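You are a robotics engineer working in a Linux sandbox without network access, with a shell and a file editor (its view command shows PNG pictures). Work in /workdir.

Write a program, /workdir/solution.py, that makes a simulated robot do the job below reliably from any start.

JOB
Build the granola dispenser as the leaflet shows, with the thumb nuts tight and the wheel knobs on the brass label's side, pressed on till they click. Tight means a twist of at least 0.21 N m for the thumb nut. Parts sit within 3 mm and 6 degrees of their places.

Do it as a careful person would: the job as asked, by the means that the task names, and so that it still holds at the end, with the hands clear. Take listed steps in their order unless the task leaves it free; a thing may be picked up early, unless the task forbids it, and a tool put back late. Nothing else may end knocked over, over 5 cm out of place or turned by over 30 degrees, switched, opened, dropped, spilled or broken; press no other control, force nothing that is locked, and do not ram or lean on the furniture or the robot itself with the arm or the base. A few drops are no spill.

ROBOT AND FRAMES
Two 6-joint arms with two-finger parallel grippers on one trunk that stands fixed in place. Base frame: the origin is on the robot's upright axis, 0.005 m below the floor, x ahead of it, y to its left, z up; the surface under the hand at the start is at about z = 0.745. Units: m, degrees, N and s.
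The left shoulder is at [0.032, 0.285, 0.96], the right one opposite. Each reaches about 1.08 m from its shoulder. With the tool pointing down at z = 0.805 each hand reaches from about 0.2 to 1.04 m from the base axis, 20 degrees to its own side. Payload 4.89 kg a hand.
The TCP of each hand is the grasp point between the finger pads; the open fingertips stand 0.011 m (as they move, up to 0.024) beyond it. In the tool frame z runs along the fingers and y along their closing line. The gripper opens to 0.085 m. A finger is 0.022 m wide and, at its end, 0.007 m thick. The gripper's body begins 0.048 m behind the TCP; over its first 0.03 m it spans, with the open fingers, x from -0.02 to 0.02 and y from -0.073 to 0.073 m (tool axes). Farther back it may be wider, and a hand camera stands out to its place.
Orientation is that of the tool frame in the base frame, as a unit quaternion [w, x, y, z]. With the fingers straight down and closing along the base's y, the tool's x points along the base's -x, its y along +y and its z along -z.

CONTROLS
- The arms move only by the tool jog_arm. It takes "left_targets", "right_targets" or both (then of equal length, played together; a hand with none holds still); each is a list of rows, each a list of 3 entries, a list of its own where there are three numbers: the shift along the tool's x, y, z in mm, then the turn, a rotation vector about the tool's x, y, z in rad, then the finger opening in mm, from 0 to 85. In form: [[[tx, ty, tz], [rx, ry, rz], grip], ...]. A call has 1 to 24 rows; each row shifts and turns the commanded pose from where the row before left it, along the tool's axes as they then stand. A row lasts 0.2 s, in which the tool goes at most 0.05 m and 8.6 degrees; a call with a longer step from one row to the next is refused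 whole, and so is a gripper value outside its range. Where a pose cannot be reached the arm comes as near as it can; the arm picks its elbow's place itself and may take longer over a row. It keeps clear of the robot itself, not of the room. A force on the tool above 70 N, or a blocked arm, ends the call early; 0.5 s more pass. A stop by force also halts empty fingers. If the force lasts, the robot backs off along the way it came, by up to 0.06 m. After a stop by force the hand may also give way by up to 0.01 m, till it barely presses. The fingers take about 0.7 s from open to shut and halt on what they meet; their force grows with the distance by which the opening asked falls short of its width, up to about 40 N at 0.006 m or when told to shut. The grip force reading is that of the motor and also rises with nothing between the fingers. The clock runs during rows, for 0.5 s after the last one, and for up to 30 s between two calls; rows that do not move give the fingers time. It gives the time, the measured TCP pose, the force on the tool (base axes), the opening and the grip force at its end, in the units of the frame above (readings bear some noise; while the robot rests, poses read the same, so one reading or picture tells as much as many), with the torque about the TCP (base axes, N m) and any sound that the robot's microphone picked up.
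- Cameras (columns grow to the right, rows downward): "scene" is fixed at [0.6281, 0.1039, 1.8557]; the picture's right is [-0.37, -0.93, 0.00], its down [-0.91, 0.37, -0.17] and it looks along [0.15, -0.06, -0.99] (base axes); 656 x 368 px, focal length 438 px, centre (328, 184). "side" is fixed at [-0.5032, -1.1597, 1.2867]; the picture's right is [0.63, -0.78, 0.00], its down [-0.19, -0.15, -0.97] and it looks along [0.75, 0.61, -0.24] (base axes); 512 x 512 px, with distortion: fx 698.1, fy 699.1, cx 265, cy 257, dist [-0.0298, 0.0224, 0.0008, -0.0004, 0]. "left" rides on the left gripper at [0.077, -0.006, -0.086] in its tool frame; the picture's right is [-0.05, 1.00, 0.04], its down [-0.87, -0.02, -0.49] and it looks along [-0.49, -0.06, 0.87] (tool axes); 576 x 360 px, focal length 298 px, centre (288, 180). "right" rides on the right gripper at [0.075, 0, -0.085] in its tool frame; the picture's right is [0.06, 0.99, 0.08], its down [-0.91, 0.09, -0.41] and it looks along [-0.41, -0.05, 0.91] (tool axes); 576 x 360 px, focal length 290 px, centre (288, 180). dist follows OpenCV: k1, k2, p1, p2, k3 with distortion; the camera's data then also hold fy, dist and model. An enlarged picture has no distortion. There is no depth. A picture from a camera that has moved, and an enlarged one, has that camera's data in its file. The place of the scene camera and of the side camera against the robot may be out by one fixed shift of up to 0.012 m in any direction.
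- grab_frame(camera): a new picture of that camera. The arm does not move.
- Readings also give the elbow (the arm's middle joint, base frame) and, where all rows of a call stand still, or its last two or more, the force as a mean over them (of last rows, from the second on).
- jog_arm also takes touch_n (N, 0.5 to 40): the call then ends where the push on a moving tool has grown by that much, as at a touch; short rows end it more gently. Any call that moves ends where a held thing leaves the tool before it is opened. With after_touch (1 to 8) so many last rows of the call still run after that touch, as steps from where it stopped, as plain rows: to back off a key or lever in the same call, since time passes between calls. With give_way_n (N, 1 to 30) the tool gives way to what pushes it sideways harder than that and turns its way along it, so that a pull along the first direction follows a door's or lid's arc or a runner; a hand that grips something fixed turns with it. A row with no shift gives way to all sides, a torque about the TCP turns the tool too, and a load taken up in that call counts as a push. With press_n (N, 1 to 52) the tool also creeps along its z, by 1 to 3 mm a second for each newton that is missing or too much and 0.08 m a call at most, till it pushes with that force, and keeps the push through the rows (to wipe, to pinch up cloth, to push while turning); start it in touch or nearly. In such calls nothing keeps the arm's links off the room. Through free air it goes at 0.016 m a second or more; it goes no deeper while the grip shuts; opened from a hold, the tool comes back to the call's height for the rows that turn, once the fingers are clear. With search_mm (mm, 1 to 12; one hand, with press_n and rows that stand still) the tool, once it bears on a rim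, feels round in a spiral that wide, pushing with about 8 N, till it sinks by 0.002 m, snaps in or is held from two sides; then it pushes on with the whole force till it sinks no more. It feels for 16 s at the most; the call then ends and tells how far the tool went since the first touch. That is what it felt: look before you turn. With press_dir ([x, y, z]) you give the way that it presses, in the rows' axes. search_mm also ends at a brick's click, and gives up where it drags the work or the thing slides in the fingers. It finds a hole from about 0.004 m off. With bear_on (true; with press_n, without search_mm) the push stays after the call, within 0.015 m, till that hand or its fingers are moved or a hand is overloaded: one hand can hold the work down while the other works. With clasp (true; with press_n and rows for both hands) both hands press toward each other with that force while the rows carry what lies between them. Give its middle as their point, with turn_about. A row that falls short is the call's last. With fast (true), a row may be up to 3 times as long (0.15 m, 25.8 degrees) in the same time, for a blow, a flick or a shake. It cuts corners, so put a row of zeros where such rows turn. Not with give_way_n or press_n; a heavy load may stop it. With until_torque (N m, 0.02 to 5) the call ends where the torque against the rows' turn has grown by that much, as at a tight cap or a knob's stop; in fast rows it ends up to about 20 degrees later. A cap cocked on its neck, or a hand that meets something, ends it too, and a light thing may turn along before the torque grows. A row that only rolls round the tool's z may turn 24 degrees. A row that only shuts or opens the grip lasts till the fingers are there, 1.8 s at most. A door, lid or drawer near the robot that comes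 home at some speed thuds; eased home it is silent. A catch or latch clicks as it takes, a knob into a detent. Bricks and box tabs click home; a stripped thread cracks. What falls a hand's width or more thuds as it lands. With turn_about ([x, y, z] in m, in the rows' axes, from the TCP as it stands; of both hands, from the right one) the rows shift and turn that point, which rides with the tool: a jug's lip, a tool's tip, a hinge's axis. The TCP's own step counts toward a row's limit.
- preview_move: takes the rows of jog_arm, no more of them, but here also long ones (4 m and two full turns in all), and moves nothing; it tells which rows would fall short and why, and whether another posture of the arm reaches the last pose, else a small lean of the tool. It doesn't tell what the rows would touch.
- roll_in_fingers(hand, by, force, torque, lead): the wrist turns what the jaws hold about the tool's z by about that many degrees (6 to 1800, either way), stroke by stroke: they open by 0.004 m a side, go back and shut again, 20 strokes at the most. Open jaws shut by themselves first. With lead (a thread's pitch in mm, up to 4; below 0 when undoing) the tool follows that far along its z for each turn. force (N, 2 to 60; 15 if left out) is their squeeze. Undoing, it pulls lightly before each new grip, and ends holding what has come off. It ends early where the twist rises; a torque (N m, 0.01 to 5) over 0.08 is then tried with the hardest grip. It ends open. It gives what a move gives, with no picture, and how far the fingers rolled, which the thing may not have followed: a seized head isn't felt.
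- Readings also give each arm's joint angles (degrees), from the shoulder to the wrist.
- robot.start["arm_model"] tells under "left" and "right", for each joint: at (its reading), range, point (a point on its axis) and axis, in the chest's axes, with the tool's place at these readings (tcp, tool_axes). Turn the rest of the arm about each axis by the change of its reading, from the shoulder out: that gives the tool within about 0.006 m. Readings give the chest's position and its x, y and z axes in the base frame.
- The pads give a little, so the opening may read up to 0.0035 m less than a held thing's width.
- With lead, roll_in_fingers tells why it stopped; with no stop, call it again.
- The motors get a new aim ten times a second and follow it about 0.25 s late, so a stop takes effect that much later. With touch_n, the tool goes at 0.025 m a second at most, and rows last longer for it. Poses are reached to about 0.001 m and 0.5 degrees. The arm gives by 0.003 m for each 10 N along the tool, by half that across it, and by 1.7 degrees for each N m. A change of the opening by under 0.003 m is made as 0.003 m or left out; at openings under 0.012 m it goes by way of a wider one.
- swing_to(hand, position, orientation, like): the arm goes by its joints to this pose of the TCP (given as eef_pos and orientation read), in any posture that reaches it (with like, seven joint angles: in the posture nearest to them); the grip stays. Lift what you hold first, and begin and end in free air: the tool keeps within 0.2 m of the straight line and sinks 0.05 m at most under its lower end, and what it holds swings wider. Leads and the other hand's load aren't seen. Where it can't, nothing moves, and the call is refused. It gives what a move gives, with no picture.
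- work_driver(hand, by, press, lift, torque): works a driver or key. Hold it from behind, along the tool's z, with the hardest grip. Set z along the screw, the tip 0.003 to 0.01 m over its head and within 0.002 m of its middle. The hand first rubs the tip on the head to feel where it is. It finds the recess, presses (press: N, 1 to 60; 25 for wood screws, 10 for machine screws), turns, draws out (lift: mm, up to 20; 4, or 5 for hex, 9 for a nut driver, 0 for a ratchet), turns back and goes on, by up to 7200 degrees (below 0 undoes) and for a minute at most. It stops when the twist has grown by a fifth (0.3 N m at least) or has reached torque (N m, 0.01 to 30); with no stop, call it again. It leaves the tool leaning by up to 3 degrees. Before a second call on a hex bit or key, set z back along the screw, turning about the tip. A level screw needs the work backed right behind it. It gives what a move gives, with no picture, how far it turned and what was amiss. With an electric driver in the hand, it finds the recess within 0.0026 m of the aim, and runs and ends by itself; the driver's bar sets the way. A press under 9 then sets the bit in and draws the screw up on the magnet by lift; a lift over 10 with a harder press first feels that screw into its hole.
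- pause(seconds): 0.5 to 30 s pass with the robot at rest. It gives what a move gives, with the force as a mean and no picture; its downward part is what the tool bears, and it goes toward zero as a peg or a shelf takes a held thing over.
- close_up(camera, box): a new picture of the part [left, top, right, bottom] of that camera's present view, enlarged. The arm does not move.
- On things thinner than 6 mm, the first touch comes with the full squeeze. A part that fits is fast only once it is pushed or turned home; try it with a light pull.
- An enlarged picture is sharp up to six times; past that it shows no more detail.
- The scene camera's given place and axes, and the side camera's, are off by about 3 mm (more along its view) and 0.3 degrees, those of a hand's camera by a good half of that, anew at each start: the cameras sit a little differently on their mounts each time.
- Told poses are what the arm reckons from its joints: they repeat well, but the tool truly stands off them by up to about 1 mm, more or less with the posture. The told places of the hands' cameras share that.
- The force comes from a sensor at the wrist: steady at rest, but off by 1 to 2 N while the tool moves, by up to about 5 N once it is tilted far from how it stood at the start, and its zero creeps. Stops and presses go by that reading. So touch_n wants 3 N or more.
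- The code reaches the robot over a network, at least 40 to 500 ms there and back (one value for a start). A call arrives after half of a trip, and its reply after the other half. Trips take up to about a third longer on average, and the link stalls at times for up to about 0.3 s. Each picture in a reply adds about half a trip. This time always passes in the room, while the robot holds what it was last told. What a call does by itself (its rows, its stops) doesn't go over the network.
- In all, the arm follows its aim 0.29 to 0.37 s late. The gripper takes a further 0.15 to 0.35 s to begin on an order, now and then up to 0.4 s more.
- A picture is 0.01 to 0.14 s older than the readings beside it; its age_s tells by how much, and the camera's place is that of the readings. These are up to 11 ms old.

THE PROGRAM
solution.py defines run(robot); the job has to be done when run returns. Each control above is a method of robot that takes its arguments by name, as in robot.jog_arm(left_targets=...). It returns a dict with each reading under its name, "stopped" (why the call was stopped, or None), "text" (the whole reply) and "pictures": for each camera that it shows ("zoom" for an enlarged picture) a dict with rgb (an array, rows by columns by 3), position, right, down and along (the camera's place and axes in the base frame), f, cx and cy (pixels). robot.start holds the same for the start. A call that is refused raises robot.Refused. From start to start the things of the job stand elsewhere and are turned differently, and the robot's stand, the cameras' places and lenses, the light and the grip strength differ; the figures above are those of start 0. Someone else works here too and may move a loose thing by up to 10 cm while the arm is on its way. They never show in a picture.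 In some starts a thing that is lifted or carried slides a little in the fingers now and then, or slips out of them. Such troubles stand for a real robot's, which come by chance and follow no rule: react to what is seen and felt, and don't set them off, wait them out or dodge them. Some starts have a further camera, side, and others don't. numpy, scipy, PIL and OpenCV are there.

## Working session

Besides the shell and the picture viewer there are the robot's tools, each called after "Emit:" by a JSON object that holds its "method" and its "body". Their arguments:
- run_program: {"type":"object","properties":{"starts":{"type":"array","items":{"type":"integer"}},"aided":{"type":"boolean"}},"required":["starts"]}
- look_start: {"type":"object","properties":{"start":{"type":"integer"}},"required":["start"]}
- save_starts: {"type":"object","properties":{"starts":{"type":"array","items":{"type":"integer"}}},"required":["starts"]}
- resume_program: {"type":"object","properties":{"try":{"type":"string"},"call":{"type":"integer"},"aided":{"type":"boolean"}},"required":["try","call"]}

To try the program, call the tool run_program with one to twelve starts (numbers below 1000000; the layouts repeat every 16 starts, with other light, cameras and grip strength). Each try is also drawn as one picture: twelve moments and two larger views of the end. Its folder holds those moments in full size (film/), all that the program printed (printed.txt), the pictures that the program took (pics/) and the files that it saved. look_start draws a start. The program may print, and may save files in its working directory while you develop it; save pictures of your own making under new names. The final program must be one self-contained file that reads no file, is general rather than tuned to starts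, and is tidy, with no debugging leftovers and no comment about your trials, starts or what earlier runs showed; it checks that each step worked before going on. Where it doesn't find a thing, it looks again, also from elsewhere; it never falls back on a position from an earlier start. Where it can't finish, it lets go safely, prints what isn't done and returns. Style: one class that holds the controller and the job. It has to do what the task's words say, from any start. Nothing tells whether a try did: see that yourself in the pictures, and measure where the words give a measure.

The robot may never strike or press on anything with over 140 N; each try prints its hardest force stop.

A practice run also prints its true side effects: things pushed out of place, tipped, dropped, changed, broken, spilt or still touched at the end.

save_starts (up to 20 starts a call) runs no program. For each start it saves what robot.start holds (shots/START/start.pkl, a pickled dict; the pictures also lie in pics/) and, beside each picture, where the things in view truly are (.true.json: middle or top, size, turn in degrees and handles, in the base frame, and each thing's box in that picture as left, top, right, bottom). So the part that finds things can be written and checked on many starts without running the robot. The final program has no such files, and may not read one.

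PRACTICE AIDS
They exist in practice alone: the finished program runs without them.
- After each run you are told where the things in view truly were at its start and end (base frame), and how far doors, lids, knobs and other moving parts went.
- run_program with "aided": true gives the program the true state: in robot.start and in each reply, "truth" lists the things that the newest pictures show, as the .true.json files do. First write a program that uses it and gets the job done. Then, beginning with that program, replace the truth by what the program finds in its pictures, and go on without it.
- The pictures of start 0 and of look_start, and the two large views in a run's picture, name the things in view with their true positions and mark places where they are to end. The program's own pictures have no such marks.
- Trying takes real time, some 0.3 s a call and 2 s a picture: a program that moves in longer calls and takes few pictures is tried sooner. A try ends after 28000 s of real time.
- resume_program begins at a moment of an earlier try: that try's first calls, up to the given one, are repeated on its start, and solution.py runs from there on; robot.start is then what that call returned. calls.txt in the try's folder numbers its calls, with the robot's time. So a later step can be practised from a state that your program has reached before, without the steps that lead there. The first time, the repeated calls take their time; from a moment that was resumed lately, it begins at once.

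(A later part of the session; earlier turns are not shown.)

```bash
cd /workdir && cat src/00_head.py src/05_shapes.py
```

```text
"""Builds the granola dispenser with two arms.

The scene camera finds the parts roughly. The hands' cameras, calibrated on the finger pads, fit a
drawing of each part to its edges for the exact pose: on the table, in the fingers and in its place.
A model of the arms picks the hand, the grip and the way. A part that is moved or slips out is looked
for anew, and the step is begun again.

Poses are 4 x 4 matrices in the base frame; lengths are in metres, except in the drawings (mm).
"""
import itertools
from types import SimpleNamespace

import cv2
import numpy as np
from scipy.spatial import ConvexHull
from scipy.spatial.distance import cdist
from scipy.spatial.transform import Rotation

MM = 0.001
HANDS = ("left", "right")
SIDE = {"left": 1.0, "right": -1.0}
UP = np.array([0.0, 0.0, 1.0])


# ---------------------------------------------------------------------------------- geometry

def shift(x=0.0, y=0.0, z=0.0):
    pose = np.eye(4)
    pose[:3, 3] = x, y, z
    return pose


def turn(axis, degrees):
    i, j = {"x": (1, 2), "y": (2, 0), "z": (0, 1)}[axis]
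    pose = np.eye(4)
    pose[i, i] = pose[j, j] = np.cos(np.radians(degrees))
    pose[j, i] = np.sin(np.radians(degrees))
    pose[i, j] = -pose[j, i]
    return pose


def nudge(six):
    """The pose made of a shift and a rotation vector."""
    pose = shift(*six[:3])
    pose[:3, :3] = cv2.Rodrigues(np.array(six[3:6], float))[0]
    return pose


def inv(pose):
    return np.linalg.inv(pose)


def about(frame, move):
    """A move that is given in a frame, as seen from outside that frame."""
    return frame @ move @ inv(frame)


def carry(pose, points):
    return points @ pose[:3, :3].T + pose[:3, 3]


def unit(vectors):
    return vectors / (np.linalg.norm(vectors, axis=-1, keepdims=True) + 1e-12)


def heading(vector):
    return np.degrees(np.arctan2(vector[1], vector[0]))


def angle_between(a, b):
    return np.degrees(np.arccos(np.clip(unit(a) @ unit(b), -1, 1)))


def rotvec(pose):
    return Rotation.from_matrix(pose[:3, :3]).as_rotvec()


def gap(a, b):
    """How far two poses lie apart, in metres and in degrees."""
    return np.linalg.norm(a[:3, 3] - b[:3, 3]), np.degrees(np.linalg.norm(rotvec(inv(a) @ b)))


def best_of(fits):
    """Of results that each end with their merit, the one with the most."""
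    return max(fits, key=lambda fit: fit[-1])


# ------------------------------------------------------------------------------------ solids
# A shape is a list of boxes and rods; one marked "cut" is taken out of those before it.

def box(length, width, bottom, top, x=0.0, y=0.0, cut=False, frame=np.eye(4), rod=False, seen=True):
    pose = frame @ shift(x * MM, y * MM, (bottom + top) / 2 * MM)
    half = np.array([length, width, top - bottom]) / 2 * MM
    return SimpleNamespace(pose=pose, back=inv(pose), half=half, cut=cut, rod=rod, seen=seen)


def rod(diameter, bottom, top, **more):
    return box(diameter, diameter, bottom, top, rod=True, **more)


def beyond(solid, points):
    """How far points lie beyond each pair of a solid's faces; all below zero means inside."""
    local = np.abs(carry(solid.back, points))
    if solid.rod:
        return np.stack([np.hypot(local[..., 0], local[..., 1]), local[..., 2]], -1) - solid.half[1:]
    return local - solid.half


def inside(shape, points):
    filled = np.zeros(points.shape[:-1], bool)
    for solid in shape:
        filled[beyond(solid, points).max(-1) < 0] = not solid.cut
    return filled


def distance_to(shape, points):
    """Distance of points from a shape, with its hollows counted as filled."""
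    nearest = np.full(points.shape[:-1], np.inf)
    for solid in shape:
        if not solid.cut:
            over = beyond(solid, points)
            nearest = np.minimum(nearest, np.linalg.norm(np.maximum(over, 0), axis=-1) + np.minimum(over.max(-1), 0))
    return nearest


def hides(shape, points, eye):
    """Which points the shape hides from the eye."""
    spans = []
    for solid in shape:
        start = carry(solid.back, points)
        way = unit(carry(solid.back, eye) - start) + 1e-9
        ends = np.stack([(-solid.half - start) / way, (solid.half - start) / way])
        enter, leave = ends.min(0).max(1), ends.max(0).min(1)
        if solid.rod:
            a = (way[:, :2] ** 2).sum(1)
            b = (way[:, :2] * start[:, :2]).sum(1)
            root = np.sqrt(np.maximum(b * b - a * ((start[:, :2] ** 2).sum(1) - solid.half[0] ** 2), 0))
            enter, leave = np.maximum(enter, (-b - root) / a), np.minimum(leave, (-b + root) / a)
        spans.append((enter, leave))
    probes = np.maximum(np.concatenate(spans), 0) + 0.4 * MM
    filled = np.zeros(probes.shape, bool)
    for solid, (enter, leave) in zip(shape, spans):
        filled[(probes > enter) & (probes < leave)] = not solid.cut
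    return (filled & (probes < np.linalg.norm(eye - points, axis=1))).any(0)


def creases(shape, spacing):
    """Points along a shape's edges, and the edges' directions there."""
    rows = []
    for solid in (solid for solid in shape if solid.seen):
        local = []
        if solid.rod:
            count = max(24, int(2 * np.pi * solid.half[0] / spacing))
            for angle, end in itertools.product(np.arange(count) * 2 * np.pi / count, (-1, 1)):
                out = np.array([np.cos(angle), np.sin(angle), 0])
                local.append(((out + end * UP) * solid.half, np.cross(UP, out), out))
        else:
            for axis, a, b in itertools.product(range(3), (-1, 1), (-1, 1)):
                along, first, second = np.roll(np.eye(3), -axis, 0)
                count = int(2 * solid.half[axis] / spacing)
                for part in (np.arange(count) + 0.5) / max(count, 1) * 2 - 1:
                    local.append(((part * along + a * first + b * second) * solid.half, along, first))
        placed = np.array(local) @ solid.pose[:3, :3].T
        placed[:, 0] += solid.pose[:3, 3]
        rows.append(placed)
    points, along, first = np.concatenate(rows).transpose(1, 0, 2)
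    second = np.cross(along, first)
    around = sum(inside(shape, points + 0.1 * MM * (a * first + b * second)).astype(int)
                 for a, b in itertools.product((-1, 1), repeat=2))
    return points[around % 2 == 1], along[around % 2 == 1]


def flanks(shape, eye, spacing):
    """Points along the outlines of a shape's rods as the eye sees them, and their directions."""
    points, along = [np.zeros((0, 3))], [np.zeros((0, 3))]
    for solid in shape:
        local = carry(solid.back, eye)
        if solid.rod and solid.seen and not solid.cut and np.hypot(*local[:2]) > 3 * solid.half[0]:
            heights = np.arange(spacing / 2 - solid.half[2], solid.half[2], spacing)
            for side in (-1, 1):
                angle = np.arctan2(local[1], local[0]) + side * np.arccos(solid.half[0] / np.hypot(*local[:2]))
                rim = solid.half[0] * np.array([np.cos(angle), np.sin(angle), 0])
                points.append(carry(solid.pose, rim + heights[:, None] * UP))
                along.append(np.tile(solid.pose[:3, 2], (len(heights), 1)))
    return np.concatenate(points), np.concatenate(along)


def walls(length, width, bottom, top, thick):
    return ([box(thick, width, bottom, top, x=side * (length - thick) / 2) for side in (-1, 1)]
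            + [box(length, thick, bottom, top, y=side * (width - thick) / 2) for side in (-1, 1)])


# ------------------------------------------------------------------------------------- parts
# Drawn at their largest size, each from the middle of its foot; the wheel from its middle.
# The brass label is on the base's -y side, and the wheel's long axle end points along -y.

BAY, POST = 51, 126
AXLE, EASEL = turn("x", 90), turn("y", 31)
DRAWINGS = {
    "base": [box(292.5, 138.3, 2, 14.8), box(280, 80, 10, 16, seen=False)]
    + [solid for x in (-BAY, BAY) for solid in (box(90.8, 65, 16, 19.5, x), box(85.6, 59.6, 16, 19.5, x, cut=True))]
    + [solid for x in (-POST, POST) for solid in (rod(23.6, 16, 83.4, x=x), rod(7.8, 83.4, 106, x=x))],
    "bridge": [box(284, 58, 0, 10)] + [box(35, 31, 0, 10, x, cut=True) for x in (-BAY, BAY)]
    + [rod(9.5, 0, 10, x=x, cut=True) for x in (-POST, POST)],
    "dish": [box(84, 58, 0, 16), box(79, 53, 3, 16, cut=True)],
    "nut": [rod(16, 0, 5), rod(30, 5, 15), rod(8.5, 0, 15, cut=True)],
    "chute": [box(34, 30, 2, 22), box(54, 44, 22, 76), box(48, 38, 25, 76, cut=True), box(28, 24, 0, 25, cut=True),
              box(9.2, 44, 43.4, 76, cut=True)],
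    "wheel": [rod(8, -25.2, 42.8, frame=AXLE), rod(16, -17, 17, frame=AXLE)]
    + [box(41.7, 3, -17, 17, frame=AXLE @ turn("z", angle)) for angle in (0, 60, 120)],
    "knob": [rod(20, 0, 12), rod(34, 12, 24), rod(8.5, 0, 16, cut=True)],
    # Of the hopper's clear body, only the corners and the rim are drawn.
    "hopper": [box(94, 58, 40, 117), box(93.4, 60, 39, 118, cut=True, seen=False),
               box(96, 57.4, 39, 118, cut=True, seen=False), box(94, 58, 117.7, 118), box(88, 52, 117.7, 118, cut=True),
               box(61, 51, 0, 14.3), box(55, 45, 0, 12, cut=True, seen=False), box(48, 38, 12, 14.3, cut=True)],
    "lid": [box(87, 51, 0.5, 6.5), box(95.8, 59.6, 6.5, 9.6), box(39.4, 12, 9.6, 27)],
    # The leaflet's lowest part, with its picture of the dispenser from above.
    "leaflet": [box(1, 420, 0, 100, 0.5, frame=EASEL), box(9, 440, 90, 110, cut=True, seen=False, frame=EASEL),
                box(0.6, 136, 11, 75, y=-124, frame=EASEL), box(1.2, 90, 30, 57, y=-124, frame=EASEL)],
    "pads": [box(22, 6.65, -26.2, 11.3, y=side * 46) for side in (-1, 1)]
    + [box(16, 7, -25, 5, y=side * 52.8, seen=False) for side in (-1, 1)]
    + [box(5, 110, 8.5, 12, x=side * 11, cut=True, seen=False) for side in (-1, 1)],
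}
# What the fingers and the arm have to keep off.
BODIES = dict(DRAWINGS, dish=[box(84, 58, 0, 3)] + walls(84, 58, 0, 16, 2.5),
              bridge=[box(67, 58, 0, 10)] + [solid for side in (-1, 1) for solid in (
                  box(284, 13.5, 0, 10, y=side * 22.25), box(73.5, 58, 0, 10, side * 105.25))],
              wheel=[rod(8, -26, 43, frame=AXLE), rod(42, -17, 17, frame=AXLE)],
              leaflet=[box(120, 450, 0, 310, 55, frame=turn("y", 27)), box(180, 450, 0, 30, 95)],
              hopper=[box(62, 52, 0, 20), box(78, 55, 20, 30), box(94, 58, 30, 60)] + walls(94, 58, 60, 118, 3))
# Height of a drawing's origin when the part rests on the table.
RESTING = dict.fromkeys(DRAWINGS, 0.0) | {"wheel": 18.9}
# How else a part may lie after a fall: turns about its own axes.
TOPPLED = {"nut": (("x", 36), ("x", 90), ("x", 180)), "knob": (("x", 60), ("x", 90), ("x", 180)),
           "lid": (("x", 144), ("x", 180)), "wheel": (("x", -61),)}
TOPPLED |= dict.fromkeys(("dish", "chute", "hopper"), (("x", 90), ("y", 90), ("x", 180)))
# How far from upright a toppled part may be set down on its way up; up to 70, a flat part then settles on its foot.
LEANS = {"dish": (35, 70, 90, 178), "lid": (35, 70, 178), "nut": (70, 90, 178), "knob": (70, 90, 178),
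         "chute": (90, 178), "hopper": (90, 178)}


def grip(width, middle, depth, cost=0.0, spin=0, pitch=0, roll=0):
    """A way to hold a part: width between the pads, middle of the contact, and how far the fingertips go past that.

    The closing line is turned by spin from the part's y; the hand is then pitched from above, and rolled about its
    own axis. From a cost of MAKESHIFT on, a grip only serves to move the part on the table.
    """
    return SimpleNamespace(width=width, middle=middle, depth=depth, cost=cost, spin=spin, pitch=pitch, roll=roll)


MAKESHIFT = 6
GRIPS = {
    "dish": [grip(58, (0, 0, 12), 7), grip(2.5, (40.7, 0, 12), 7, 6, spin=90), grip(58, (0, 0, 8), 6, 6, pitch=180),
             grip(16, (0, 27, 8), 10, 8, spin=90, pitch=90, roll=90)],
    "bridge": [grip(58, (0, 0, 8), 6), grip(58, (25, 0, 8), 6, 6), grip(58, (50, 0, 8), 6, 9),
               grip(67, (0, 0, 8), 6, 10, spin=90)],
    "nut": [grip(30, (0, 0, 10), 6), grip(30, (0, 0, 8), 5.5, 6, pitch=180),
            grip(30, (0, 0, 10), 12.5, 6, pitch=90)],
    "chute": [grip(54, (0, 0, 65), 13, spin=90), grip(44, (0, 0, 65), 13, 0.3),
              grip(54, (0, 0, 45), 12, 6, spin=90, pitch=90), grip(44, (0, 0, 45), 12, 6, pitch=90)]
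    + [grip(69.7, (0, 0, 65), 13, 8, spin=spin) for spin in (-51, 51)] + [grip(30, (0, 0, 10), 8, 8, pitch=180)],
    "wheel": [grip(69, (0, -8.8, 0), 12), grip(8, (0, -40, 0), 10, 6, spin=90), grip(41.7, (0, 0, 0), 12, 7, spin=90)],
    "knob": [grip(34, (0, 0, 18), 14), grip(34, (0, 0, 16), 6.5, 6, pitch=180),
             grip(34, (0, 0, 18), 12.5, 6, pitch=90)],
    "hopper": [grip(58, (0, 0, 105), 15), grip(58, (28, 0, 103), 17, 1), grip(3, (45.5, 0, 108), 12, 6, spin=90),
               grip(58, (42, 0, 100), 17, 8), grip(58, (33, 0, 75), 14, 8, pitch=90),
               grip(61, (0, 16, 5), 9, 8, spin=90, pitch=90), grip(51, (0, 0, 7), 6, 8, pitch=180)],
    "lid": [grip(12, (0, 0, 21), 8), grip(40, (0, 0, 21), 8, 1, spin=90), grip(59.6, (0, 0, 8), 9, 6, pitch=180),
            grip(9.1, (0, 21, 5), 6, 8, spin=90, pitch=90, roll=90)],
}
# Where a part shows its colour (a rectangle's half sides and height), and the ranges of its warmth
# (red over blue), greenness (green over red) and brightness. The plainest to tell come first.
COLOURS = {
    "bridge": ((100, 22, 10), (-0.06, 0.12), (-0.07, 0.06), (90, 256)),
    "base": ((100, 55, 14), (0.02, 0.5), (-0.27, -0.01), (25, 170)),
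    "lid": ((35, 22, 9.6), (-0.4, -0.02), (0.06, 0.45), (40, 220)),
    "knob": ((7, 7, 24), (-0.1, 0.22), (-0.1, 0.06), (0, 110)),
    "wheel": ((8, 10, 8), (0.22, 0.8), (-0.5, -0.13), (50, 200)),
    "nut": ((7, 7, 15), (0.08, 0.7), (-0.22, 0.02), (40, 240)),
    "hopper": ((27, 22, 13), (-0.3, 0.13), (-0.02, 0.35), (45, 190)),
    "chute": ((25, 20, 72), (-0.05, 0.15), (-0.09, 0.05), (100, 256)),
    "dish": ((20, 10, 3), (-0.06, 0.14), (-0.07, 0.05), (40, 256)),
}
AREA, AREA_SIZE, CELL = shift(0.46, -0.9), (0.76, 1.8), 2 * MM  # where parts are looked for, and how finely
OVERVIEWS = ((0.78, 0.25, 15), (0.75, 0.55, 15), (0.62, 0.2, 0), (0.95, 0.15, 25), (0.95, 0.5, 25))  # x, y and lean
SPOTTED = 0.25  # the least merit of a part that is found anew
PROVEN = 0.1  # the least evidence, as a share of all its edges, for a part that is looked at from several sides
SINGLE = ("leaflet", "base", "bridge")  # there are two of everything else
ROUND = ("nut", "knob")
FLIPS = {"wheel": (0, 180)}  # turns after which a part looks nearly, but not quite, the same
SEEN = 0.36  # a part counts as seen when this share of its edges is found
TILTS = (0, *(sign * tilt for tilt in (10, 20, 30, 38, 45, 52, 60) for sign in (-1, 1)))
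# Where each part belongs: on which part, how high over the table, and how deep it goes in.
SEATS = {
    "dish": ("base", 15.2, 4.3), "bridge": ("base", 83.8, 25), "nut": ("bridge", 93.8, 15),
    "chute": ("bridge", 71.6, 22), "wheel": ("chute", 119.2, 50), "knob": ("chute", 119.7, 12),
    "hopper": ("chute", 136, 12), "lid": ("hopper", 247.5, 6.5),
}
PITCH, TORQUE = 1.25, 0.33  # the studs' thread (mm), and the twist (N m) that the nuts are given
RUN_DOWN = (1300, 5000)  # a nut that runs down its stud properly turns by so many degrees
# Close fits on a loose part: the mouth's length and width, and 1 for a collar or -1 for a plug.
MOUTHS = {"hopper": (55, 45, 1), "lid": (87, 51, -1)}
```

```bash
cd /workdir && cat src/03_arm.py src/10_motion.py
```

```text
# --------------------------------------------------------------------------------------- arm
# Joint angles are in degrees, from the shoulder to the wrist, without the reading that is always 0.

SHOULDER = {hand: np.array([0.06, 0.42 * SIDE[hand], 0.96]) for hand in HANDS}
UPPER_ARM, FOREARM, WRIST_ASIDE, WRIST_AHEAD, HAND_LENGTH = 0.425, 0.392, 0.134, 0.1, 0.242
JOINT_RANGE = np.array([(-120, 120), (-45, 108), (12, 155), (-60, 268), (25, 155), (-170, 170)])
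DOWN = turn("y", 180)
REST = {hand: shift(0.27, 0.74 * SIDE[hand], 1.08) @ turn("z", 60 * SIDE[hand]) @ DOWN for hand in HANDS}
PAD = np.array([(x, 0, -z) for x in range(-11, 12) for z in range(38)]) * MM  # a pad's face, from its tip
APPROACH = 0.08  # the hand comes in along its axis from this far
STANDOFF = 0.025  # a part is brought this near to the mouth of its seat, and then goes straight
EASY_REACH, BEARABLE = 0.87, 0.015  # from the shoulder, with the fingers straight down; and how far past that will do
WIDE_OPEN, SLACK = 0.085, 0.014  # the fingers' widest opening; and how much wider than a part they open


def arm_frames(hand, joints):
    """Frames at the elbow, at the forearm's end, at the wrist's middle and at the TCP."""
    side = SIDE[hand]
    elbow = shift(*SHOULDER[hand]) @ turn("z", -side * joints[0]) @ turn("y", joints[1]) @ shift(z=UPPER_ARM)
    fore = elbow @ turn("y", joints[2]) @ shift(z=FOREARM) @ turn("y", -joints[3])
    wrist = fore @ shift(WRIST_AHEAD, -side * WRIST_ASIDE) @ turn("x", side * (joints[4] - 90))
    return elbow, fore, wrist, wrist @ turn("z", side * joints[5]) @ shift(z=-HAND_LENGTH) @ DOWN


def in_range(joints):
    return ((joints > JOINT_RANGE[:, 0]) & (joints < JOINT_RANGE[:, 1])).all()


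def arm_joints(hand, pose):
    """The joint angles for a tool pose with the elbow up, or None if it is out of reach."""
    side, along = SIDE[hand], pose[:3, 2]
    wrist = pose[:3, 3] - HAND_LENGTH * along - SHOULDER[hand]
    if np.hypot(*wrist[:2]) < 0.25:
        return None
    bearing = np.arctan2(wrist[1], wrist[0]) + side * np.arcsin(WRIST_ASIDE / np.hypot(*wrist[:2]))
    out, across = np.array([np.cos(bearing), np.sin(bearing), 0]), np.array([-np.sin(bearing), np.cos(bearing), 0])
    pitch = np.arctan2(along @ out, -along[2])
    ahead = np.cos(pitch) * out + np.sin(pitch) * UP
    reach, height = wrist @ out - WRIST_AHEAD * np.cos(pitch), wrist[2] - WRIST_AHEAD * np.sin(pitch)
    bend = (reach ** 2 + height ** 2 - UPPER_ARM ** 2 - FOREARM ** 2) / (2 * UPPER_ARM * FOREARM)
    if abs(bend) > 1:
        return None
    elbow = np.arccos(bend)
    lift = np.arctan2(reach, height) - np.arctan2(FOREARM * np.sin(elbow), UPPER_ARM + FOREARM * bend)
    roll = np.arctan2(-pose[:3, 1] @ ahead, -pose[:3, 0] @ ahead)
    joints = np.degrees([-side * bearing, lift, elbow, lift + elbow + pitch,
                         np.pi / 2 + side * np.arcsin(np.clip(along @ across, -1, 1)), side * roll])
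    return joints if in_range(joints) else None


def fingertip(opening):
    """How far the fingertips stand beyond the TCP: they swing forward as they shut."""
    return np.sqrt(0.057 ** 2 - (opening / 2 - 0.006) ** 2) - 0.0328


def finger_balls(opening):
    """Balls (x, y, z, radius in the tool frame) that fill the fingers."""
    tip = fingertip(opening)
    # Each row: distance from the tip, from the pad's face and from the finger's middle plane; radius.
    rows = np.array([(3, 3.5, 8, 3.8), (3, 3.5, 2.5, 3.8), (12, 6.5, 5, 7), (21, 6.5, 5, 7), (31, 6.5, 5, 7),
                     (45, 10, 6, 11), (50, 24, 6, 11), (66, 20, 6, 16)]) * MM
    return np.array([(a * x, b * (opening / 2 + y), tip - back, radius)
                     for back, y, x, radius in rows for a in (-1, 1) for b in (-1, 1)])


def finger_screen(opening):
    """The fingers as solids in the tool frame, somewhat enlarged, for what they hide from the hand's camera."""
    tip, face = fingertip(opening) / MM, opening / 2 / MM
    return [box(42, 150, -100, -46)] + [solid for side in (-1, 1) for solid in (
        box(25, 17, tip - 40, tip + 1.5, y=side * (face + 7)), box(32, 40, tip - 62, tip - 36, y=side * (face + 15)))]


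# Gripper body, camera and wrist, with some room to spare.
HAND_BALLS = MM * np.array([(0, y, -68, 21) for y in (-54, -28, 28, 54)] + [(0, y, -60, 13) for y in (-12, 12)]
                           + [(0, 0, -z, 47) for z in (118, 150, 185)] + [(0, 0, -225, 56), (0, 0, -262, 56)]
                           + [(81, 0, -98, 29), (56, 0, -114, 18), (-43, 0, -99, 28)])


def arm_balls(hand, joints, opening):
    """Balls in the base frame that fill an arm, the fingers first."""
    elbow, fore, _, tool = arm_frames(hand, joints)
    balls = np.concatenate([finger_balls(opening), HAND_BALLS])
    balls[:, :3] = carry(tool, balls[:, :3])
    aside = -SIDE[hand] * WRIST_ASIDE * fore[:3, 1]
    links = [fore[:3, 3] + part * aside for part in (0, 0.5, 1)] + [fore[:3, 3] + aside + 0.05 * fore[:3, 0]]
    links += list(np.linspace(fore[:3, 3], elbow[:3, 3], 7)[1:])
    return np.concatenate([balls, np.c_[links, np.full(len(links), 0.058)]])


class DispenserBuilder:
    """The controller and the job. A step that can't be done raises RuntimeError."""

    def __init__(self, robot):
        self.robot = robot
        self.mishaps = (RuntimeError, ValueError, robot.Refused)
        self.state = dict(robot.start)
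        self.opening = {hand: min(self.width(hand), WIDE_OPEN) for hand in HANDS}
        self.held = dict.fromkeys(HANDS)
        self.aim = {hand: self.tool(hand) for hand in HANDS}  # the commanded poses
        self.lenses = robot.start["pictures"]
        self.mount = {hand: inv(self.tool(hand)) @ self.camera_pose(self.lenses[hand]) for hand in HANDS}
        self.lens_error = {camera: np.eye(4) for camera in self.lenses}
        self.edges = {kind: creases(shape, 1.6 * MM) for kind, shape in DRAWINGS.items()}
        self.corners = {kind: creases(shape, 7 * MM)[0] for kind, shape in BODIES.items()}
        self.scale, self.table = 0.967, 0.74  # the parts' size and the table's height: rough, till they are measured
        self.things = []  # each with its kind, pose, side on the dispenser (None while loose) and whether it is lost
        self.bounds = None  # the outline of the stretch that the parts lie on
        self.backdrop = None  # the scene camera's first picture of them
        self.clicks = 0

    # ------------------------------------------------------------------------------- readings

    def call(self, control, **arguments):
        reply = getattr(self.robot, control)(**arguments)
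        self.state.update(reply)
        heard = " ".join(line for line in reply["text"].splitlines() if "heard" in line)
        self.clicks += "click" in heard or "snap" in heard
        return reply

    def tool(self, hand):
        pose = shift(*self.state[hand + "_eef_pos"])
        pose[:3, :3] = Rotation.from_quat(np.roll(self.state[hand + "_orientation"], -1)).as_matrix()
        return pose

    def joints(self, hand):
        return np.delete(self.state[hand + "_joint angles"], 2)

    def wrench(self, hand):
        return np.r_[self.state[hand + "_ft_force"], self.state[hand + "_moment"]]

    def width(self, hand):
        return self.state[hand + "_gripper_width"]

    def span(self, hand):
        """How wide the fingers stand once they have done as told."""
        return self.opening[hand] if self.held[hand] is None else self.width(hand)

    def at(self, x=0.0, y=0.0, z=0.0):
        """A shift given in the drawings' measures."""
        return shift(*np.array([x, y, z]) * self.scale * MM)

    # ------------------------------------------------------------------------------ clearance

    def room_around(self, balls, things):
        """The least distance from balls to any of the things."""
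        least = 0.1
        for thing in things:
            local = carry(inv(self.sized(thing.pose)), balls[:, :3])
            corners = self.corners[thing.kind]
            near = np.maximum(local - corners.max(0), corners.min(0) - local).max(1) < balls[:, 3] + 0.04
            if near.any():
                least = min(least, (distance_to(BODIES[thing.kind], local[near]) * self.scale - balls[near, 3]).min())
        return least

    def room(self, hand, joints, opening, things, load=None, alone=False):
        """The least distance of an arm and its load from the things, the other arm and the furniture."""
        balls = arm_balls(hand, joints, opening)
        if (balls[:, 2] - balls[:, 3]).min() < self.table + 0.5 * MM:
            return -1.0
        if load is not None:
            corners = carry(arm_frames(hand, joints)[3] @ self.sized(load.in_hand), self.corners[load.kind])
            balls = np.concatenate([balls, np.c_[corners, np.zeros(len(corners))]])
        least, other = self.room_around(balls, things), self.other(hand)
        if not alone:
            fixed = arm_balls(other, self.joints(other), self.width(other))
            least = min(least, (cdist(balls[:, :3], fixed[:, :3]) - balls[:, 3:] - fixed[:, 3]).min())
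        return least

    def free(self, hand, pose, margin=0.02, alone=False):
        """Whether the hand, with what it holds, can stand at a pose."""
        joints, load = arm_joints(hand, pose), self.held[hand]
        return joints is not None and self.room(hand, joints, self.span(hand), self.standing(), load, alone) > margin

    @staticmethod
    def other(hand):
        return HANDS[1 - HANDS.index(hand)]

    def standing(self, *but):
        """The things that are in no hand."""
        left_out = list(self.held.values()) + list(but)
        return [thing for thing in self.things if not thing.lost and not any(thing is one for one in left_out)]

    # --------------------------------------------------------------------------------- moving

    def jog(self, hand, poses, still=0, **options):
        """Leads a hand through poses, one to a row, and stays for some more rows. Gives the last reply."""
        chain = [self.aim[hand]] + list(poses)
        chain += chain[-1:] * still
        steps = [inv(a) @ b for a, b in zip(chain, chain[1:])]
        rows = [[(step[:3, 3] / MM).round(4).tolist(), rotvec(step).round(7).tolist(), float(self.opening[hand] / MM)]
                for step in steps]
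        for first in range(0, len(rows), 24):
            reply = self.call("jog_arm", **{hand + "_targets": rows[first:first + 24]}, **options)
            if reply["stopped"]:
                self.call("pause", seconds=0.5)  # the tool runs on past a stop, and has yet to come back
            if reply["stopped"] or "out of reach" in reply["text"]:
                break
        self.expect(hand, chain[-1])
        load = self.held[hand]
        if load is not None and ("left the tool" in reply["text"] or self.width(hand) < load.hold.width - 5 * MM):
            load.pose, load.lost, self.held[hand] = self.tool(hand) @ load.in_hand, True, None
            raise RuntimeError(f"the {load.kind} slipped out of the fingers")
        return reply

    def expect(self, hand, pose):
        """Reckons the commanded pose: between the pose asked for and the measured one, and never far from that."""
        miss = inv(self.tool(hand)) @ pose
        limit = np.array([0.4 * MM] * 3 + [0.003] * 3)
        six = np.r_[miss[:3, 3], rotvec(miss)] / 2
        self.aim[hand] = self.tool(hand) @ nudge(six * (np.abs(six) < 1.5 * limit))

    @staticmethod
    def line(start, goal, step, angle=6.0):
        """Poses along the straight way from start to goal."""
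        length, degrees = gap(start, goal)
        count = int(max(length / step, degrees / angle)) + 1
        change = inv(start) @ goal
        six = np.r_[change[:3, 3], rotvec(change)]
        return [start @ nudge(six * i / count) for i in range(1, count + 1)]

    def slide(self, hand, goal, step=0.015, still=0, **options):
        return self.jog(hand, self.line(self.aim[hand], goal, step), still, **options)

    def settle(self, hand, goal, points=np.zeros((1, 3)), within=0.4 * MM):
        """Brings a hand to a pose, correcting it till the points (tool frame) are close to their places."""
        self.slide(hand, goal, still=2)
        for _ in range(3):
            if np.linalg.norm(carry(self.tool(hand), points) - carry(goal, points), axis=1).max() < within:
                break
            note('miss', pp(inv(self.tool(hand)) @ goal))
            self.jog(hand, [goal], still=1)

    def set_fingers(self, hand, opening):
        opening = float(np.clip(opening, 0, WIDE_OPEN))
        if abs(opening - self.opening[hand]) > 0.5 * MM:
            self.opening[hand] = opening
            self.jog(hand, [], still=2)

    def raised(self, hand, pose, lift):
        """The pose lifted, and drawn toward the shoulder as far as the arm needs for that."""
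        inward = unit((SHOULDER[hand] - pose[:3, 3]) * [1, 1, 0])
        for back in np.arange(0, 0.2 if lift > 0 else 0, 0.01):
            lifted = shift(*(back * inward + lift * UP)) @ pose
            joints = arm_joints(hand, lifted)
            if joints is not None and joints[2] > 20:
                return lifted
        return pose

    def crossing(self, hand, start, goal, aside):
        """The joint angles, row by row, of a way between two poses that bends aside; none if there is no such way."""
        first, last = arm_joints(hand, start), arm_joints(hand, goal)
        if last is None:
            return []
        first = self.joints(hand) if first is None else first
        bend = np.zeros(6)
        if aside:
            via = shift(*aside * np.cross(UP, (goal - start)[:3, 3])) @ arm_frames(hand, (first + last) / 2)[3]
            if arm_joints(hand, via) is None or self.inland(via[:3, 3]) < 0.05:
                return []
            bend = arm_joints(hand, via) - (first + last) / 2

        def way(count):
            return [first + part * (last - first) + 4 * part * (1 - part) * bend for part in np.linspace(0, 1, count)]

        frames = [arm_frames(hand, joints)[3] for joints in way(25)]
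        pace = np.array([gap(a, b) for a, b in zip(frames, frames[1:])]).max(0) / (0.044, 8.0)
        return way(int(24 * pace.max()) + 2) if all(map(in_range, way(25)[1:])) else []

    def route(self, hand, goal):
        """Poses that lead up and across to above a goal: high when empty, and no higher than need be with a load."""
        start, load, things = self.aim[hand], self.held[hand], self.standing()
        lowest, heights, bends = finger_balls(self.span(hand))[:, :3], [0.15, 0.19, 0.24, 0.31, 0.37], [0]
        if load is not None:
            lowest = np.concatenate([lowest, carry(self.sized(load.in_hand), self.corners[load.kind])])
            heights, bends = [0.04, 0.07, 0.11] + heights, [0, 0.12, -0.12, 0.24, -0.24, 0.36, -0.36]
        margins = {0.025: 0.0, 0.015: 0.1, 0.008: 1.0, 0.002: 2.0}  # each with the climb that it is worth to avoid it
        for margin, height, aside in sorted(itertools.product(margins, heights, bends),
                                            key=lambda one: margins[one[0]] + one[1] + abs(one[2]) / 10):
            over_start, over_goal = (self.raised(hand, pose, self.table + height - carry(pose, lowest)[:, 2].min())
                                     for pose in (start, goal))
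            across = self.crossing(hand, over_start, over_goal, aside)
            if across and all(self.room(hand, joints, self.span(hand), things, load) > margin for joints in across):
                return self.line(start, over_start, 0.025) + [arm_frames(hand, joints)[3] for joints in across[1:]]
        raise RuntimeError(f"the {hand} arm has no clear way")

    def travel(self, hand, goal):
        """Takes a hand to a pose in free air: briskly on the way across, and gently down among the things."""
        if not self.free(hand, goal, -MM):
            raise RuntimeError(f"the {hand} arm has no room")
        straight = self.line(self.aim[hand], goal, 0.02)
        close = gap(self.aim[hand], goal)[0] < 0.15 and all(self.free(hand, pose, 0.008) for pose in straight)
        if (not close and self.jog(hand, self.route(hand, goal))["stopped"]
                or self.slide(hand, goal, 0.02, still=2, touch_n=12)["stopped"]
                or gap(self.tool(hand), goal)[0] > 6 * MM):
            for thing in self.movable():
                thing.lost = gap(thing.pose, self.tool(hand))[0] < 0.25
            raise RuntimeError(f"the {hand} arm was held up on its way")

    def parked(self, hand):
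        return gap(self.tool(hand), REST[hand])[0] < 0.02

    def park(self, hand):
        """Takes an arm back to its own side, clear of the table and of the scene camera's view."""
        if not self.parked(hand):
            self.travel(hand, REST[hand])
```

```bash
cd /workdir && cat src/15_look.py src/20_fit.py
```

```text
    # ------------------------------------------------------------------------------- pictures

    @staticmethod
    def camera_pose(picture):
        pose = shift(*picture["position"])
        pose[:3, :3] = Rotation.from_matrix(np.c_[picture["right"], picture["down"], picture["along"]]).as_matrix()
        return pose

    def snap(self, camera, points=None):
        """A new view from a camera, enlarged as far as the given points allow."""
        lens = self.lenses[camera]
        size = np.array(lens["rgb"].shape[1::-1])
        part = 1.0
        if points is not None:
            pose = self.tool(camera) @ self.mount[camera] if camera in HANDS else self.camera_pose(lens)
            whole = SimpleNamespace(f=lens["f"], centre=np.array([lens["cx"], lens["cy"]]))
            where = np.clip(self.pixels(whole, carry(inv(pose @ self.lens_error[camera]), points)), 0, size)
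            part = max((np.ptp(where, axis=0) / size).max(), 1 / 6)
        if part > 0.9:
            picture = self.call("grab_frame", camera=camera)["pictures"][camera]
        else:
            corner = np.clip((where.min(0) + where.max(0) - part * size) / 2, 0, size * (1 - part))
            frame = [int(value) for value in (*corner, *(corner + part * size))]
            picture = self.call("close_up", camera=camera, box=frame)["pictures"]["zoom"]
        return self.view(camera, picture)

    def view(self, camera, picture):
        told = self.camera_pose(picture)
        view = SimpleNamespace(camera=camera, told=told, pose=told @ self.lens_error[camera], screens=[], levels={},
                               f=picture["f"], size=np.array(picture["rgb"].shape[1::-1]),
                               centre=np.array([picture["cx"], picture["cy"]]) - 0.5,
                               image=cv2.GaussianBlur(np.asarray(picture["rgb"], np.float32), (0, 0), 0.7))
        if camera in HANDS:
            view.tool = told @ inv(self.mount[camera])
            view.screens.append((finger_screen(self.width(camera)), view.tool))
        return view

    def middle(self, kind, pose):
        return carry(self.sized(pose), (self.corners[kind].min(0) + self.corners[kind].max(0)) / 2)

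    def rests(self, kind):
        """The poses in which a part may lie over a point of the table, the upright one first."""
        yield self.at(z=RESTING[kind])
        for axis, degrees in TOPPLED.get(kind, ()):
            yield self.lying(kind, turn(axis, degrees))

    @staticmethod
    def period(kind, rest):
        """After how many degrees about the upright a resting part looks the same again."""
        return 360 if kind == "wheel" or abs(rest[2, 2]) < 0.99 else 1 if kind in ROUND else 180

    def lying(self, kind, rotation):
        lowest = carry(self.sized(rotation), self.corners[kind])[:, 2].min()
        return shift(*-self.middle(kind, rotation)[:2], -lowest) @ rotation

    def around(self, kind, pose, margin):
        """Points that enclose a part with a margin."""
        corners = carry(self.sized(pose), self.corners[kind])
        return np.concatenate([corners + margin * way for way in np.concatenate([np.eye(3), -np.eye(3)])[[0, 1, 3, 4]]])

    @staticmethod
    def edge_maps(image):
        """For eight directions, how clearly an edge of that direction passes at or next to each pixel."""
        slope_x, slope_y = (cv2.Sobel(image, cv2.CV_32F, *order) / 8 for order in ((1, 0), (0, 1)))
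        xx, yy, xy = (slope_x ** 2).sum(2), (slope_y ** 2).sum(2), (slope_x * slope_y).sum(2)
        contrast = np.sqrt(xx + yy) / (image.mean(2) + 40)
        strength, doubled = contrast ** 2 / (contrast ** 2 + 0.06 ** 2), np.arctan2(-2 * xy, yy - xx)
        maps = []
        for direction in np.arange(8) * np.pi / 4:
            match = np.nan_to_num(strength * np.maximum(np.cos(doubled - np.float32(direction)), 0) ** 2)
            match = cv2.dilate(match, np.ones((3, 3)))
            maps.append(cv2.GaussianBlur(match, (0, 0), 0.7) - 0.5 * cv2.blur(match, (21, 21)))
        return np.array(maps)

    def scores(self, view, kind, poses, shifts, screens, grain):
        """How well a part suits a view's edges at each pose (rows) with each shift (columns, base frame)."""
        depth = np.linalg.norm(self.middle(kind, poses[0]) - view.pose[:3, 3])
        shrink = min(1.0, depth / view.f / grain)
        maps = self.edge_maps(cv2.resize(view.image, None, fx=shrink, fy=shrink, interpolation=cv2.INTER_AREA))
        maps[:, [0, -1]] = maps[:, :, [0, -1]] = 0
        limit = np.array(maps.shape[:0:-1]) - 1
        local_shifts = (shifts @ view.pose[:3, :3]).astype(np.float32)
        scores = np.zeros((len(poses), len(shifts)))
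        for row, pose in enumerate(poses):
            points, along = self.outline(view, kind, self.sized(pose), screens, shifts.max() * view.f / depth)
            if len(points) < 15:
                continue
            chosen = np.linspace(0, len(points) - 1, min(len(points), 130)).astype(int)
            to_camera = inv(view.pose) @ self.sized(pose)
            local = carry(to_camera, points[chosen])
            tangent = self.pixels(view, carry(to_camera, (points + MM * along)[chosen])) - self.pixels(view, local)
            direction = np.round(heading(tangent.T) / 22.5).astype(int) % 8
            where = (self.pixels(view, local.astype(np.float32) + local_shifts[:, None]) + 0.5) * shrink
            where = np.clip(where, 0, limit).astype(int)
            scores[row] = maps[direction, where[..., 1], where[..., 0]].mean(1)
        return scores

    def search(self, views, kind, poses, shifts, screens=(), grain=0.7 * MM):
        """Tries each pose with each shift, and gives the one that suits the views' edges best."""
        scores = sum(self.scores(view, kind, poses, shifts, screens, grain) for view in views)
        row, column = np.unravel_index(scores.argmax(), scores.shape)
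        return shift(*shifts[column]) @ poses[row]

    @staticmethod
    def grid(directions, reach, step=1.4 * MM):
        """Shifts along two or three directions that fill a circle or a ball."""
        steps = np.arange(-int(reach / step), int(reach / step) + 1) * step
        shifts = np.array(list(itertools.product(steps, repeat=len(directions)))) @ directions
        return shifts[np.linalg.norm(shifts, axis=1) <= reach]

    def refine(self, views, kind, pose, spread, screens=(), frame=None, reaches=(2.0, 1.2, 0.8, 0.5)):
        """Fits a part's pose; spread is how far it may be off along (mm) and about (degrees) the frame's axes."""
        frame = pose if frame is None else frame
        rest = self.sized(inv(frame) @ pose)
        spread = np.r_[np.array(spread[:3]) * MM, np.radians(spread[3:])]
        six, share = self.fit(views, kind, lambda x: frame @ nudge(x) @ rest, spread, screens, reaches)
        return about(frame, nudge(six)) @ pose, share

    def locate(self, view, kind, pose, reach, swing, screens=(), height=0.7, coarse=1.0):
        """Finds a standing thing within reach (m) and swing (degrees) of a pose; also the share of edges seen."""
        step = np.degrees(coarse * 1.6 * MM / np.abs(self.corners[kind][:, :2]).max())
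        count = 0 if kind in ROUND else int(swing / step)
        poses = [about(shift(*pose[:3, 3]), turn("z", i * step)) @ pose for i in range(-count, count + 1)]
        shifts = self.grid(np.eye(3)[:2], reach, coarse * 1.4 * MM)
        rough = self.search([view], kind, poses, shifts, screens, coarse * 0.7 * MM)
        spread, reaches = (3 * coarse, 3 * coarse, height, 0.05, 0.05, 3), coarse * np.array([2.0, 1.2, 0.8, 0.5])

        def best(*starts):
            return best_of(self.refine([view], kind, start, spread, screens, shift(*start[:3, 3]), reaches)
                           for start in starts)

        pose, share = best(rough, pose)
        if share < 0.7:  # one edge of a thin wall may have been taken for the other
            pose, share = best(pose, *(pose @ about(turn("z", way), shift(2.5 * MM)) for way in (0, 90, 180, 270)))
        return pose, share

    def viewpoint(self, hand, point, bearing, lean, distance):
        """The tool pose from which the hand's camera looks at a point along a bearing, leaning from straight down."""
        sight = unit(self.mount[hand][:3, :3] @ [0, -0.2, 1])
        pose = turn("z", bearing) @ turn("y", np.degrees(np.arctan2(-sight[0], sight[2])) - lean) @ DOWN
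        pose[:3, 3] = point - pose[:3, :3] @ (self.mount[hand][:3, 3] + distance * sight)
        return pose

    def calibrate(self, hand):
        """Learns from the open fingers' pads how the hand's camera truly sits. Tells whether they were seen well."""
        self.set_fingers(hand, WIDE_OPEN)
        self.lens_error[hand] = np.eye(4)
        view = self.snap(hand, carry(self.tool(hand), self.edges["pads"][0] * 1.2))
        view.screens = []
        size, self.scale = self.scale, 1.0
        rough = self.search([view], "pads", [view.tool], self.grid(np.eye(3), 0.009, 0.7 * MM))
        pads, share = self.refine([view], "pads", rough, (2, 2, 2, 0.01, 0.01, 0.01))
        self.scale = size
        if share > 0.65:
            self.lens_error[hand] = inv(view.pose) @ view.tool @ inv(pads) @ view.pose
        note('lens', pp(self.lens_error[hand]))
        return share > 0.65

    def gauge(self, views, thing):
        """Fits a part's pose and size to views from several sides. Gives them and the share of its edges seen."""
        first, _ = self.locate(views[0], thing.kind, thing.pose, 0.025, 4, height=10)
        first, _ = self.refine(views[:1], thing.kind, first, (3, 3, 10, 0.05, 0.05, 1), reaches=(5, 3, 2, 1))
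        eye, fits = views[0].pose[:3, 3], []
        for grown in np.arange(-0.06, 0.061, 0.01):
            pose = shift(*grown * (first[:3, 3] - eye)) @ first
            x, share = self.fit(
                views, thing.kind, lambda x: self.sized(pose @ nudge(x)) @ np.diag([1 + grown + x[6]] * 3 + [1]),
                (0.005, 0.005, 0.005, 0.001, 0.001, 0.02, 0.01), reaches=(8, 5, 3, 2, 1.2))
            fits.append((pose @ nudge(x), self.scale * (1 + grown + x[6]), share))
        return best_of(fits)

    def look_round(self, thing, sides):
        """Views of a thing by the nearer hand, from sides given as bearing, lean and distance, as far as it reaches."""
        middle = self.middle(thing.kind, thing.pose)
        hand, views = HANDS[int(middle[1] < 0)], []
        outward = heading(middle - SHOULDER[hand])
        self.park(self.other(hand))
        for aside, lean, distance in sides:
            tries = (self.viewpoint(hand, middle, outward + part * aside, lean + more, distance + back)
                     for part in (1, 0.7, 0.4) for more in (0, -10, 10, 20, 30) for back in (0, 0.05, 0.1))
            pose = next((pose for pose in tries if self.free(hand, pose, 0.03)
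                         and self.in_sight(pose @ self.mount[hand], thing, middle[None])), None)
            if pose is not None:
                self.travel(hand, pose)
                views.append(self.snap(hand, self.around(thing.kind, thing.pose, 0.025)))
        return views

    def in_sight(self, camera_pose, thing, points):
        """Whether nothing else hides points of a thing from a camera."""
        return not any(hides(shape, carry(inv(pose), points), carry(inv(pose), camera_pose[:3, 3])).any()
                       for shape, pose in self.screens(thing))

    def measure(self, thing):
        """Learns the parts' size and the table's height by looking at a part from three sides."""
        views = self.look_round(thing, ((0, 5, 0.38), (0, -15, 0.24), (0, 40, 0.26)))
        pose, scale, share = self.gauge(views, thing) if len(views) > 1 else (None, None, 0.0)
        if share < 0.7:
            raise RuntimeError(f"the {thing.kind} couldn't be measured")
        thing.pose, self.scale, self.table = pose, scale, pose[2, 3]

    def make_out(self, views, thing):
        """The pose in which a thing lies, on whichever face, and the evidence for that."""
        kind, screens, fits = thing.kind, self.screens(thing), []
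        step = min(15, np.degrees(6 * MM / np.ptp(self.corners[kind], axis=0).max()))

        def fit(start):
            """Edges that are found speak for a pose; missing ones, floating and sinking speak against it."""
            centre = shift(*self.middle(kind, start))
            pose, _ = self.refine(views, kind, start, (5, 5, 5, 8, 8, 8), screens, centre, (5, 3, 2, 1.2, 0.8))
            drawing = self.sized(pose)
            weights = np.concatenate([
                self.trace(view, inv(view.pose) @ drawing, *self.outline(view, kind, drawing, screens), 1.5)[2]
                for view in views])
            afloat = min(self.leeway(thing, pose), carry(drawing, self.corners[kind])[:, 2].min() - self.table)
            found = max(0, (weights - 0.25).sum()) / len(views) / len(self.edges[kind][0])
            return pose, found * np.exp(-(afloat / 0.01) ** 2)

        for rest in self.rests(kind):
            poses = [shift(*self.middle(kind, thing.pose)) @ turn("z", angle) @ shift(*-self.middle(kind, rest)) @ rest
                     for angle in np.arange(0, self.period(kind, rest), step)]
            fits.append(fit(self.search(views, kind, poses, self.grid(np.eye(3), 0.023, 2.5 * MM), screens, 1.4 * MM)))
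        note('rests', [round(f[1], 3) for f in fits])
        pose, _ = best_of(fits)
        centre = shift(*self.middle(kind, pose))
        fits += [fit(about(centre @ turn("z", way), turn("x", 12)) @ pose) for way in range(0, 360, 60)]
        return best_of(fits)

    def examine(self, thing):
        """Looks closely at how a thing lies, and again if it lies off the views' middle. Tells whether it is there."""
        for _ in range(2):
            aimed = self.middle(thing.kind, thing.pose)
            views = self.look_round(thing, ((-60, 35, 0.26), (0, 10, 0.26), (60, 35, 0.26)))
            if len(views) < 2:
                return False
            thing.pose, evidence = self.make_out(views, thing)
            evidence *= max(0.6, *(self.coloured(view, thing.kind, thing.pose) for view in views))
            note('examined', thing.kind, round(evidence, 3), len(views), pp(thing.pose))
            if evidence < PROVEN / 4 or np.linalg.norm(self.middle(thing.kind, thing.pose) - aimed) < 0.015:
                break
        return evidence > PROVEN and self.unclaimed(thing, thing.pose)

    # -------------------------------------------------------------------------- fitting edges

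    @staticmethod
    def pixels(view, local):
        """Columns and rows of points that are given in the camera's frame."""
        return view.f * local[..., :2] / np.maximum(local[..., 2:], 0.01) + view.centre

    def project(self, view, pose, points):
        """Columns and rows of points that are given in the frame of a pose."""
        return self.pixels(view, carry(inv(view.pose) @ pose, points))

    @staticmethod
    def sample(image, pixels):
        if not len(pixels):
            return np.zeros(pixels.shape[:-1] + image.shape[2:])
        flat = pixels.reshape(len(pixels), -1, 2).astype(np.float32)
        values = cv2.remap(image, flat, None, cv2.INTER_LINEAR, borderMode=cv2.BORDER_REPLICATE)
        return values.reshape(pixels.shape[:-1] + image.shape[2:])

    def sized(self, pose):
        """The pose of a drawing, with the size that the parts have at this start."""
        return pose @ np.diag([self.scale, self.scale, self.scale, 1.0])

    def outline(self, view, kind, drawing, screens=(), margin=0.0):
        """The edge points of a part (drawing: its sized pose) that a view shows, and their directions."""
        shape = DRAWINGS[kind]
        eye = view.pose[:3, 3]
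        local_eye = carry(inv(drawing), eye)
        points, along = map(np.concatenate, zip(self.edges[kind], flanks(shape, local_eye, 1.5 * MM)))
        world = carry(drawing, points)
        where = self.pixels(view, carry(inv(view.pose), world))
        shown = ((where > 3 - margin) & (where < view.size - 4 + margin)).all(1)
        shown &= np.abs((unit(points - local_eye) * along).sum(1)) < 0.97
        shown &= ~hides(shape, points, local_eye)
        for screen, pose in list(screens) + view.screens:
            shown &= ~hides(screen, carry(inv(pose), world), carry(inv(pose), eye))
        return points[shown], along[shown]

    def trace(self, view, to_camera, points, along, reach):
        """Looks to both sides of each edge point, by reach pixels, for an edge in the picture."""
        where = self.pixels(view, carry(to_camera, points))
        tangent = unit(self.pixels(view, carry(to_camera, points + MM * along)) - where)
        normal = tangent[:, ::-1] * [1, -1]
        steps = np.arange(-np.ceil(reach) - 1.5, np.ceil(reach) + 1.6, 0.5)
        grid = (where[:, None, None] + normal[:, None, None] * steps[:, None, None]
                + tangent[:, None, None] * np.arange(-2, 3)[:, None])
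        profile = self.sample(view.image, grid).mean(2)
        slope = np.linalg.norm(profile[:, 2:] - profile[:, :-2], axis=2)
        before, here, after = slope[:, :-2], slope[:, 1:-1], slope[:, 2:]
        contrast = here / (profile[:, 2:-2].mean(2) + 40)
        peak = (here >= before) & (here > after) & (contrast > 0.02)
        offset = steps[2:-2] + 0.25 * (after - before) / np.maximum(2 * here - before - after, 1e-6)
        merit = peak * np.sqrt(contrast) * np.exp(-(steps[2:-2] / reach) ** 2)
        best = np.arange(len(points)), merit.argmax(1)
        weight = peak[best] * contrast[best] / (contrast[best] + 0.05)
        return where + normal * np.where(peak[best], offset[best], 0)[:, None], normal, weight

    def fit(self, views, kind, place, spread, screens=(), reaches=(3.0, 1.5, 0.8, 0.5)):
        """Finds the numbers x for which the drawing, at the sized pose place(x), lies on the views' edges.

        Each number is expected within its spread of zero; reaches are how far (mm) each round looks for edges.
        Gives the numbers and the share of edge points found, in the direction where that is least.
        """
        spread = np.array(spread, float)
        x, share = np.zeros(len(spread)), 0.0
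        for reach in reaches:
            traced = []
            for view in views:
                to_camera = inv(view.pose) @ place(x * spread)
                points, along = self.outline(view, kind, place(x * spread), screens)
                if len(points) > 8:
                    span = max(1.5, reach * MM * view.f / np.median(carry(to_camera, points)[:, 2]))
                    found, normal, weight = self.trace(view, to_camera, points, along, span)
                    traced.append((view, points, found, normal, weight, np.full(len(points), span)))
            if not traced:
                break
            normals, weight, span = (np.concatenate([row[i] for row in traced]) for i in (3, 4, 5))

            def misses(values):
                pose = place(values * spread)
                return np.concatenate([((self.project(view, pose, points) - found) * normal).sum(1)
                                       for view, points, found, normal, _, _ in traced])

            miss = misses(x)
            slopes = np.stack([(misses(x + 1e-3 * step) - miss) / 1e-3 for step in np.eye(len(x))], 1)
            for _ in range(6):
                trust = 0.25 * weight / (1 + (4 * miss / span) ** 2) ** 2
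                stiffness = slopes.T @ (slopes * trust[:, None]) + np.eye(len(x))
                step = np.linalg.solve(stiffness, -slopes.T @ (trust * miss) - x)
                x, miss = x + step, miss + slopes @ step
            met = normals[(weight > 0) & (np.abs(miss) < np.maximum(1.0, 0.7 * span))]
            share = np.linalg.eigvals(np.linalg.solve(normals.T @ normals + np.eye(2), met.T @ met)).real.min()
        return x * spread, share
```

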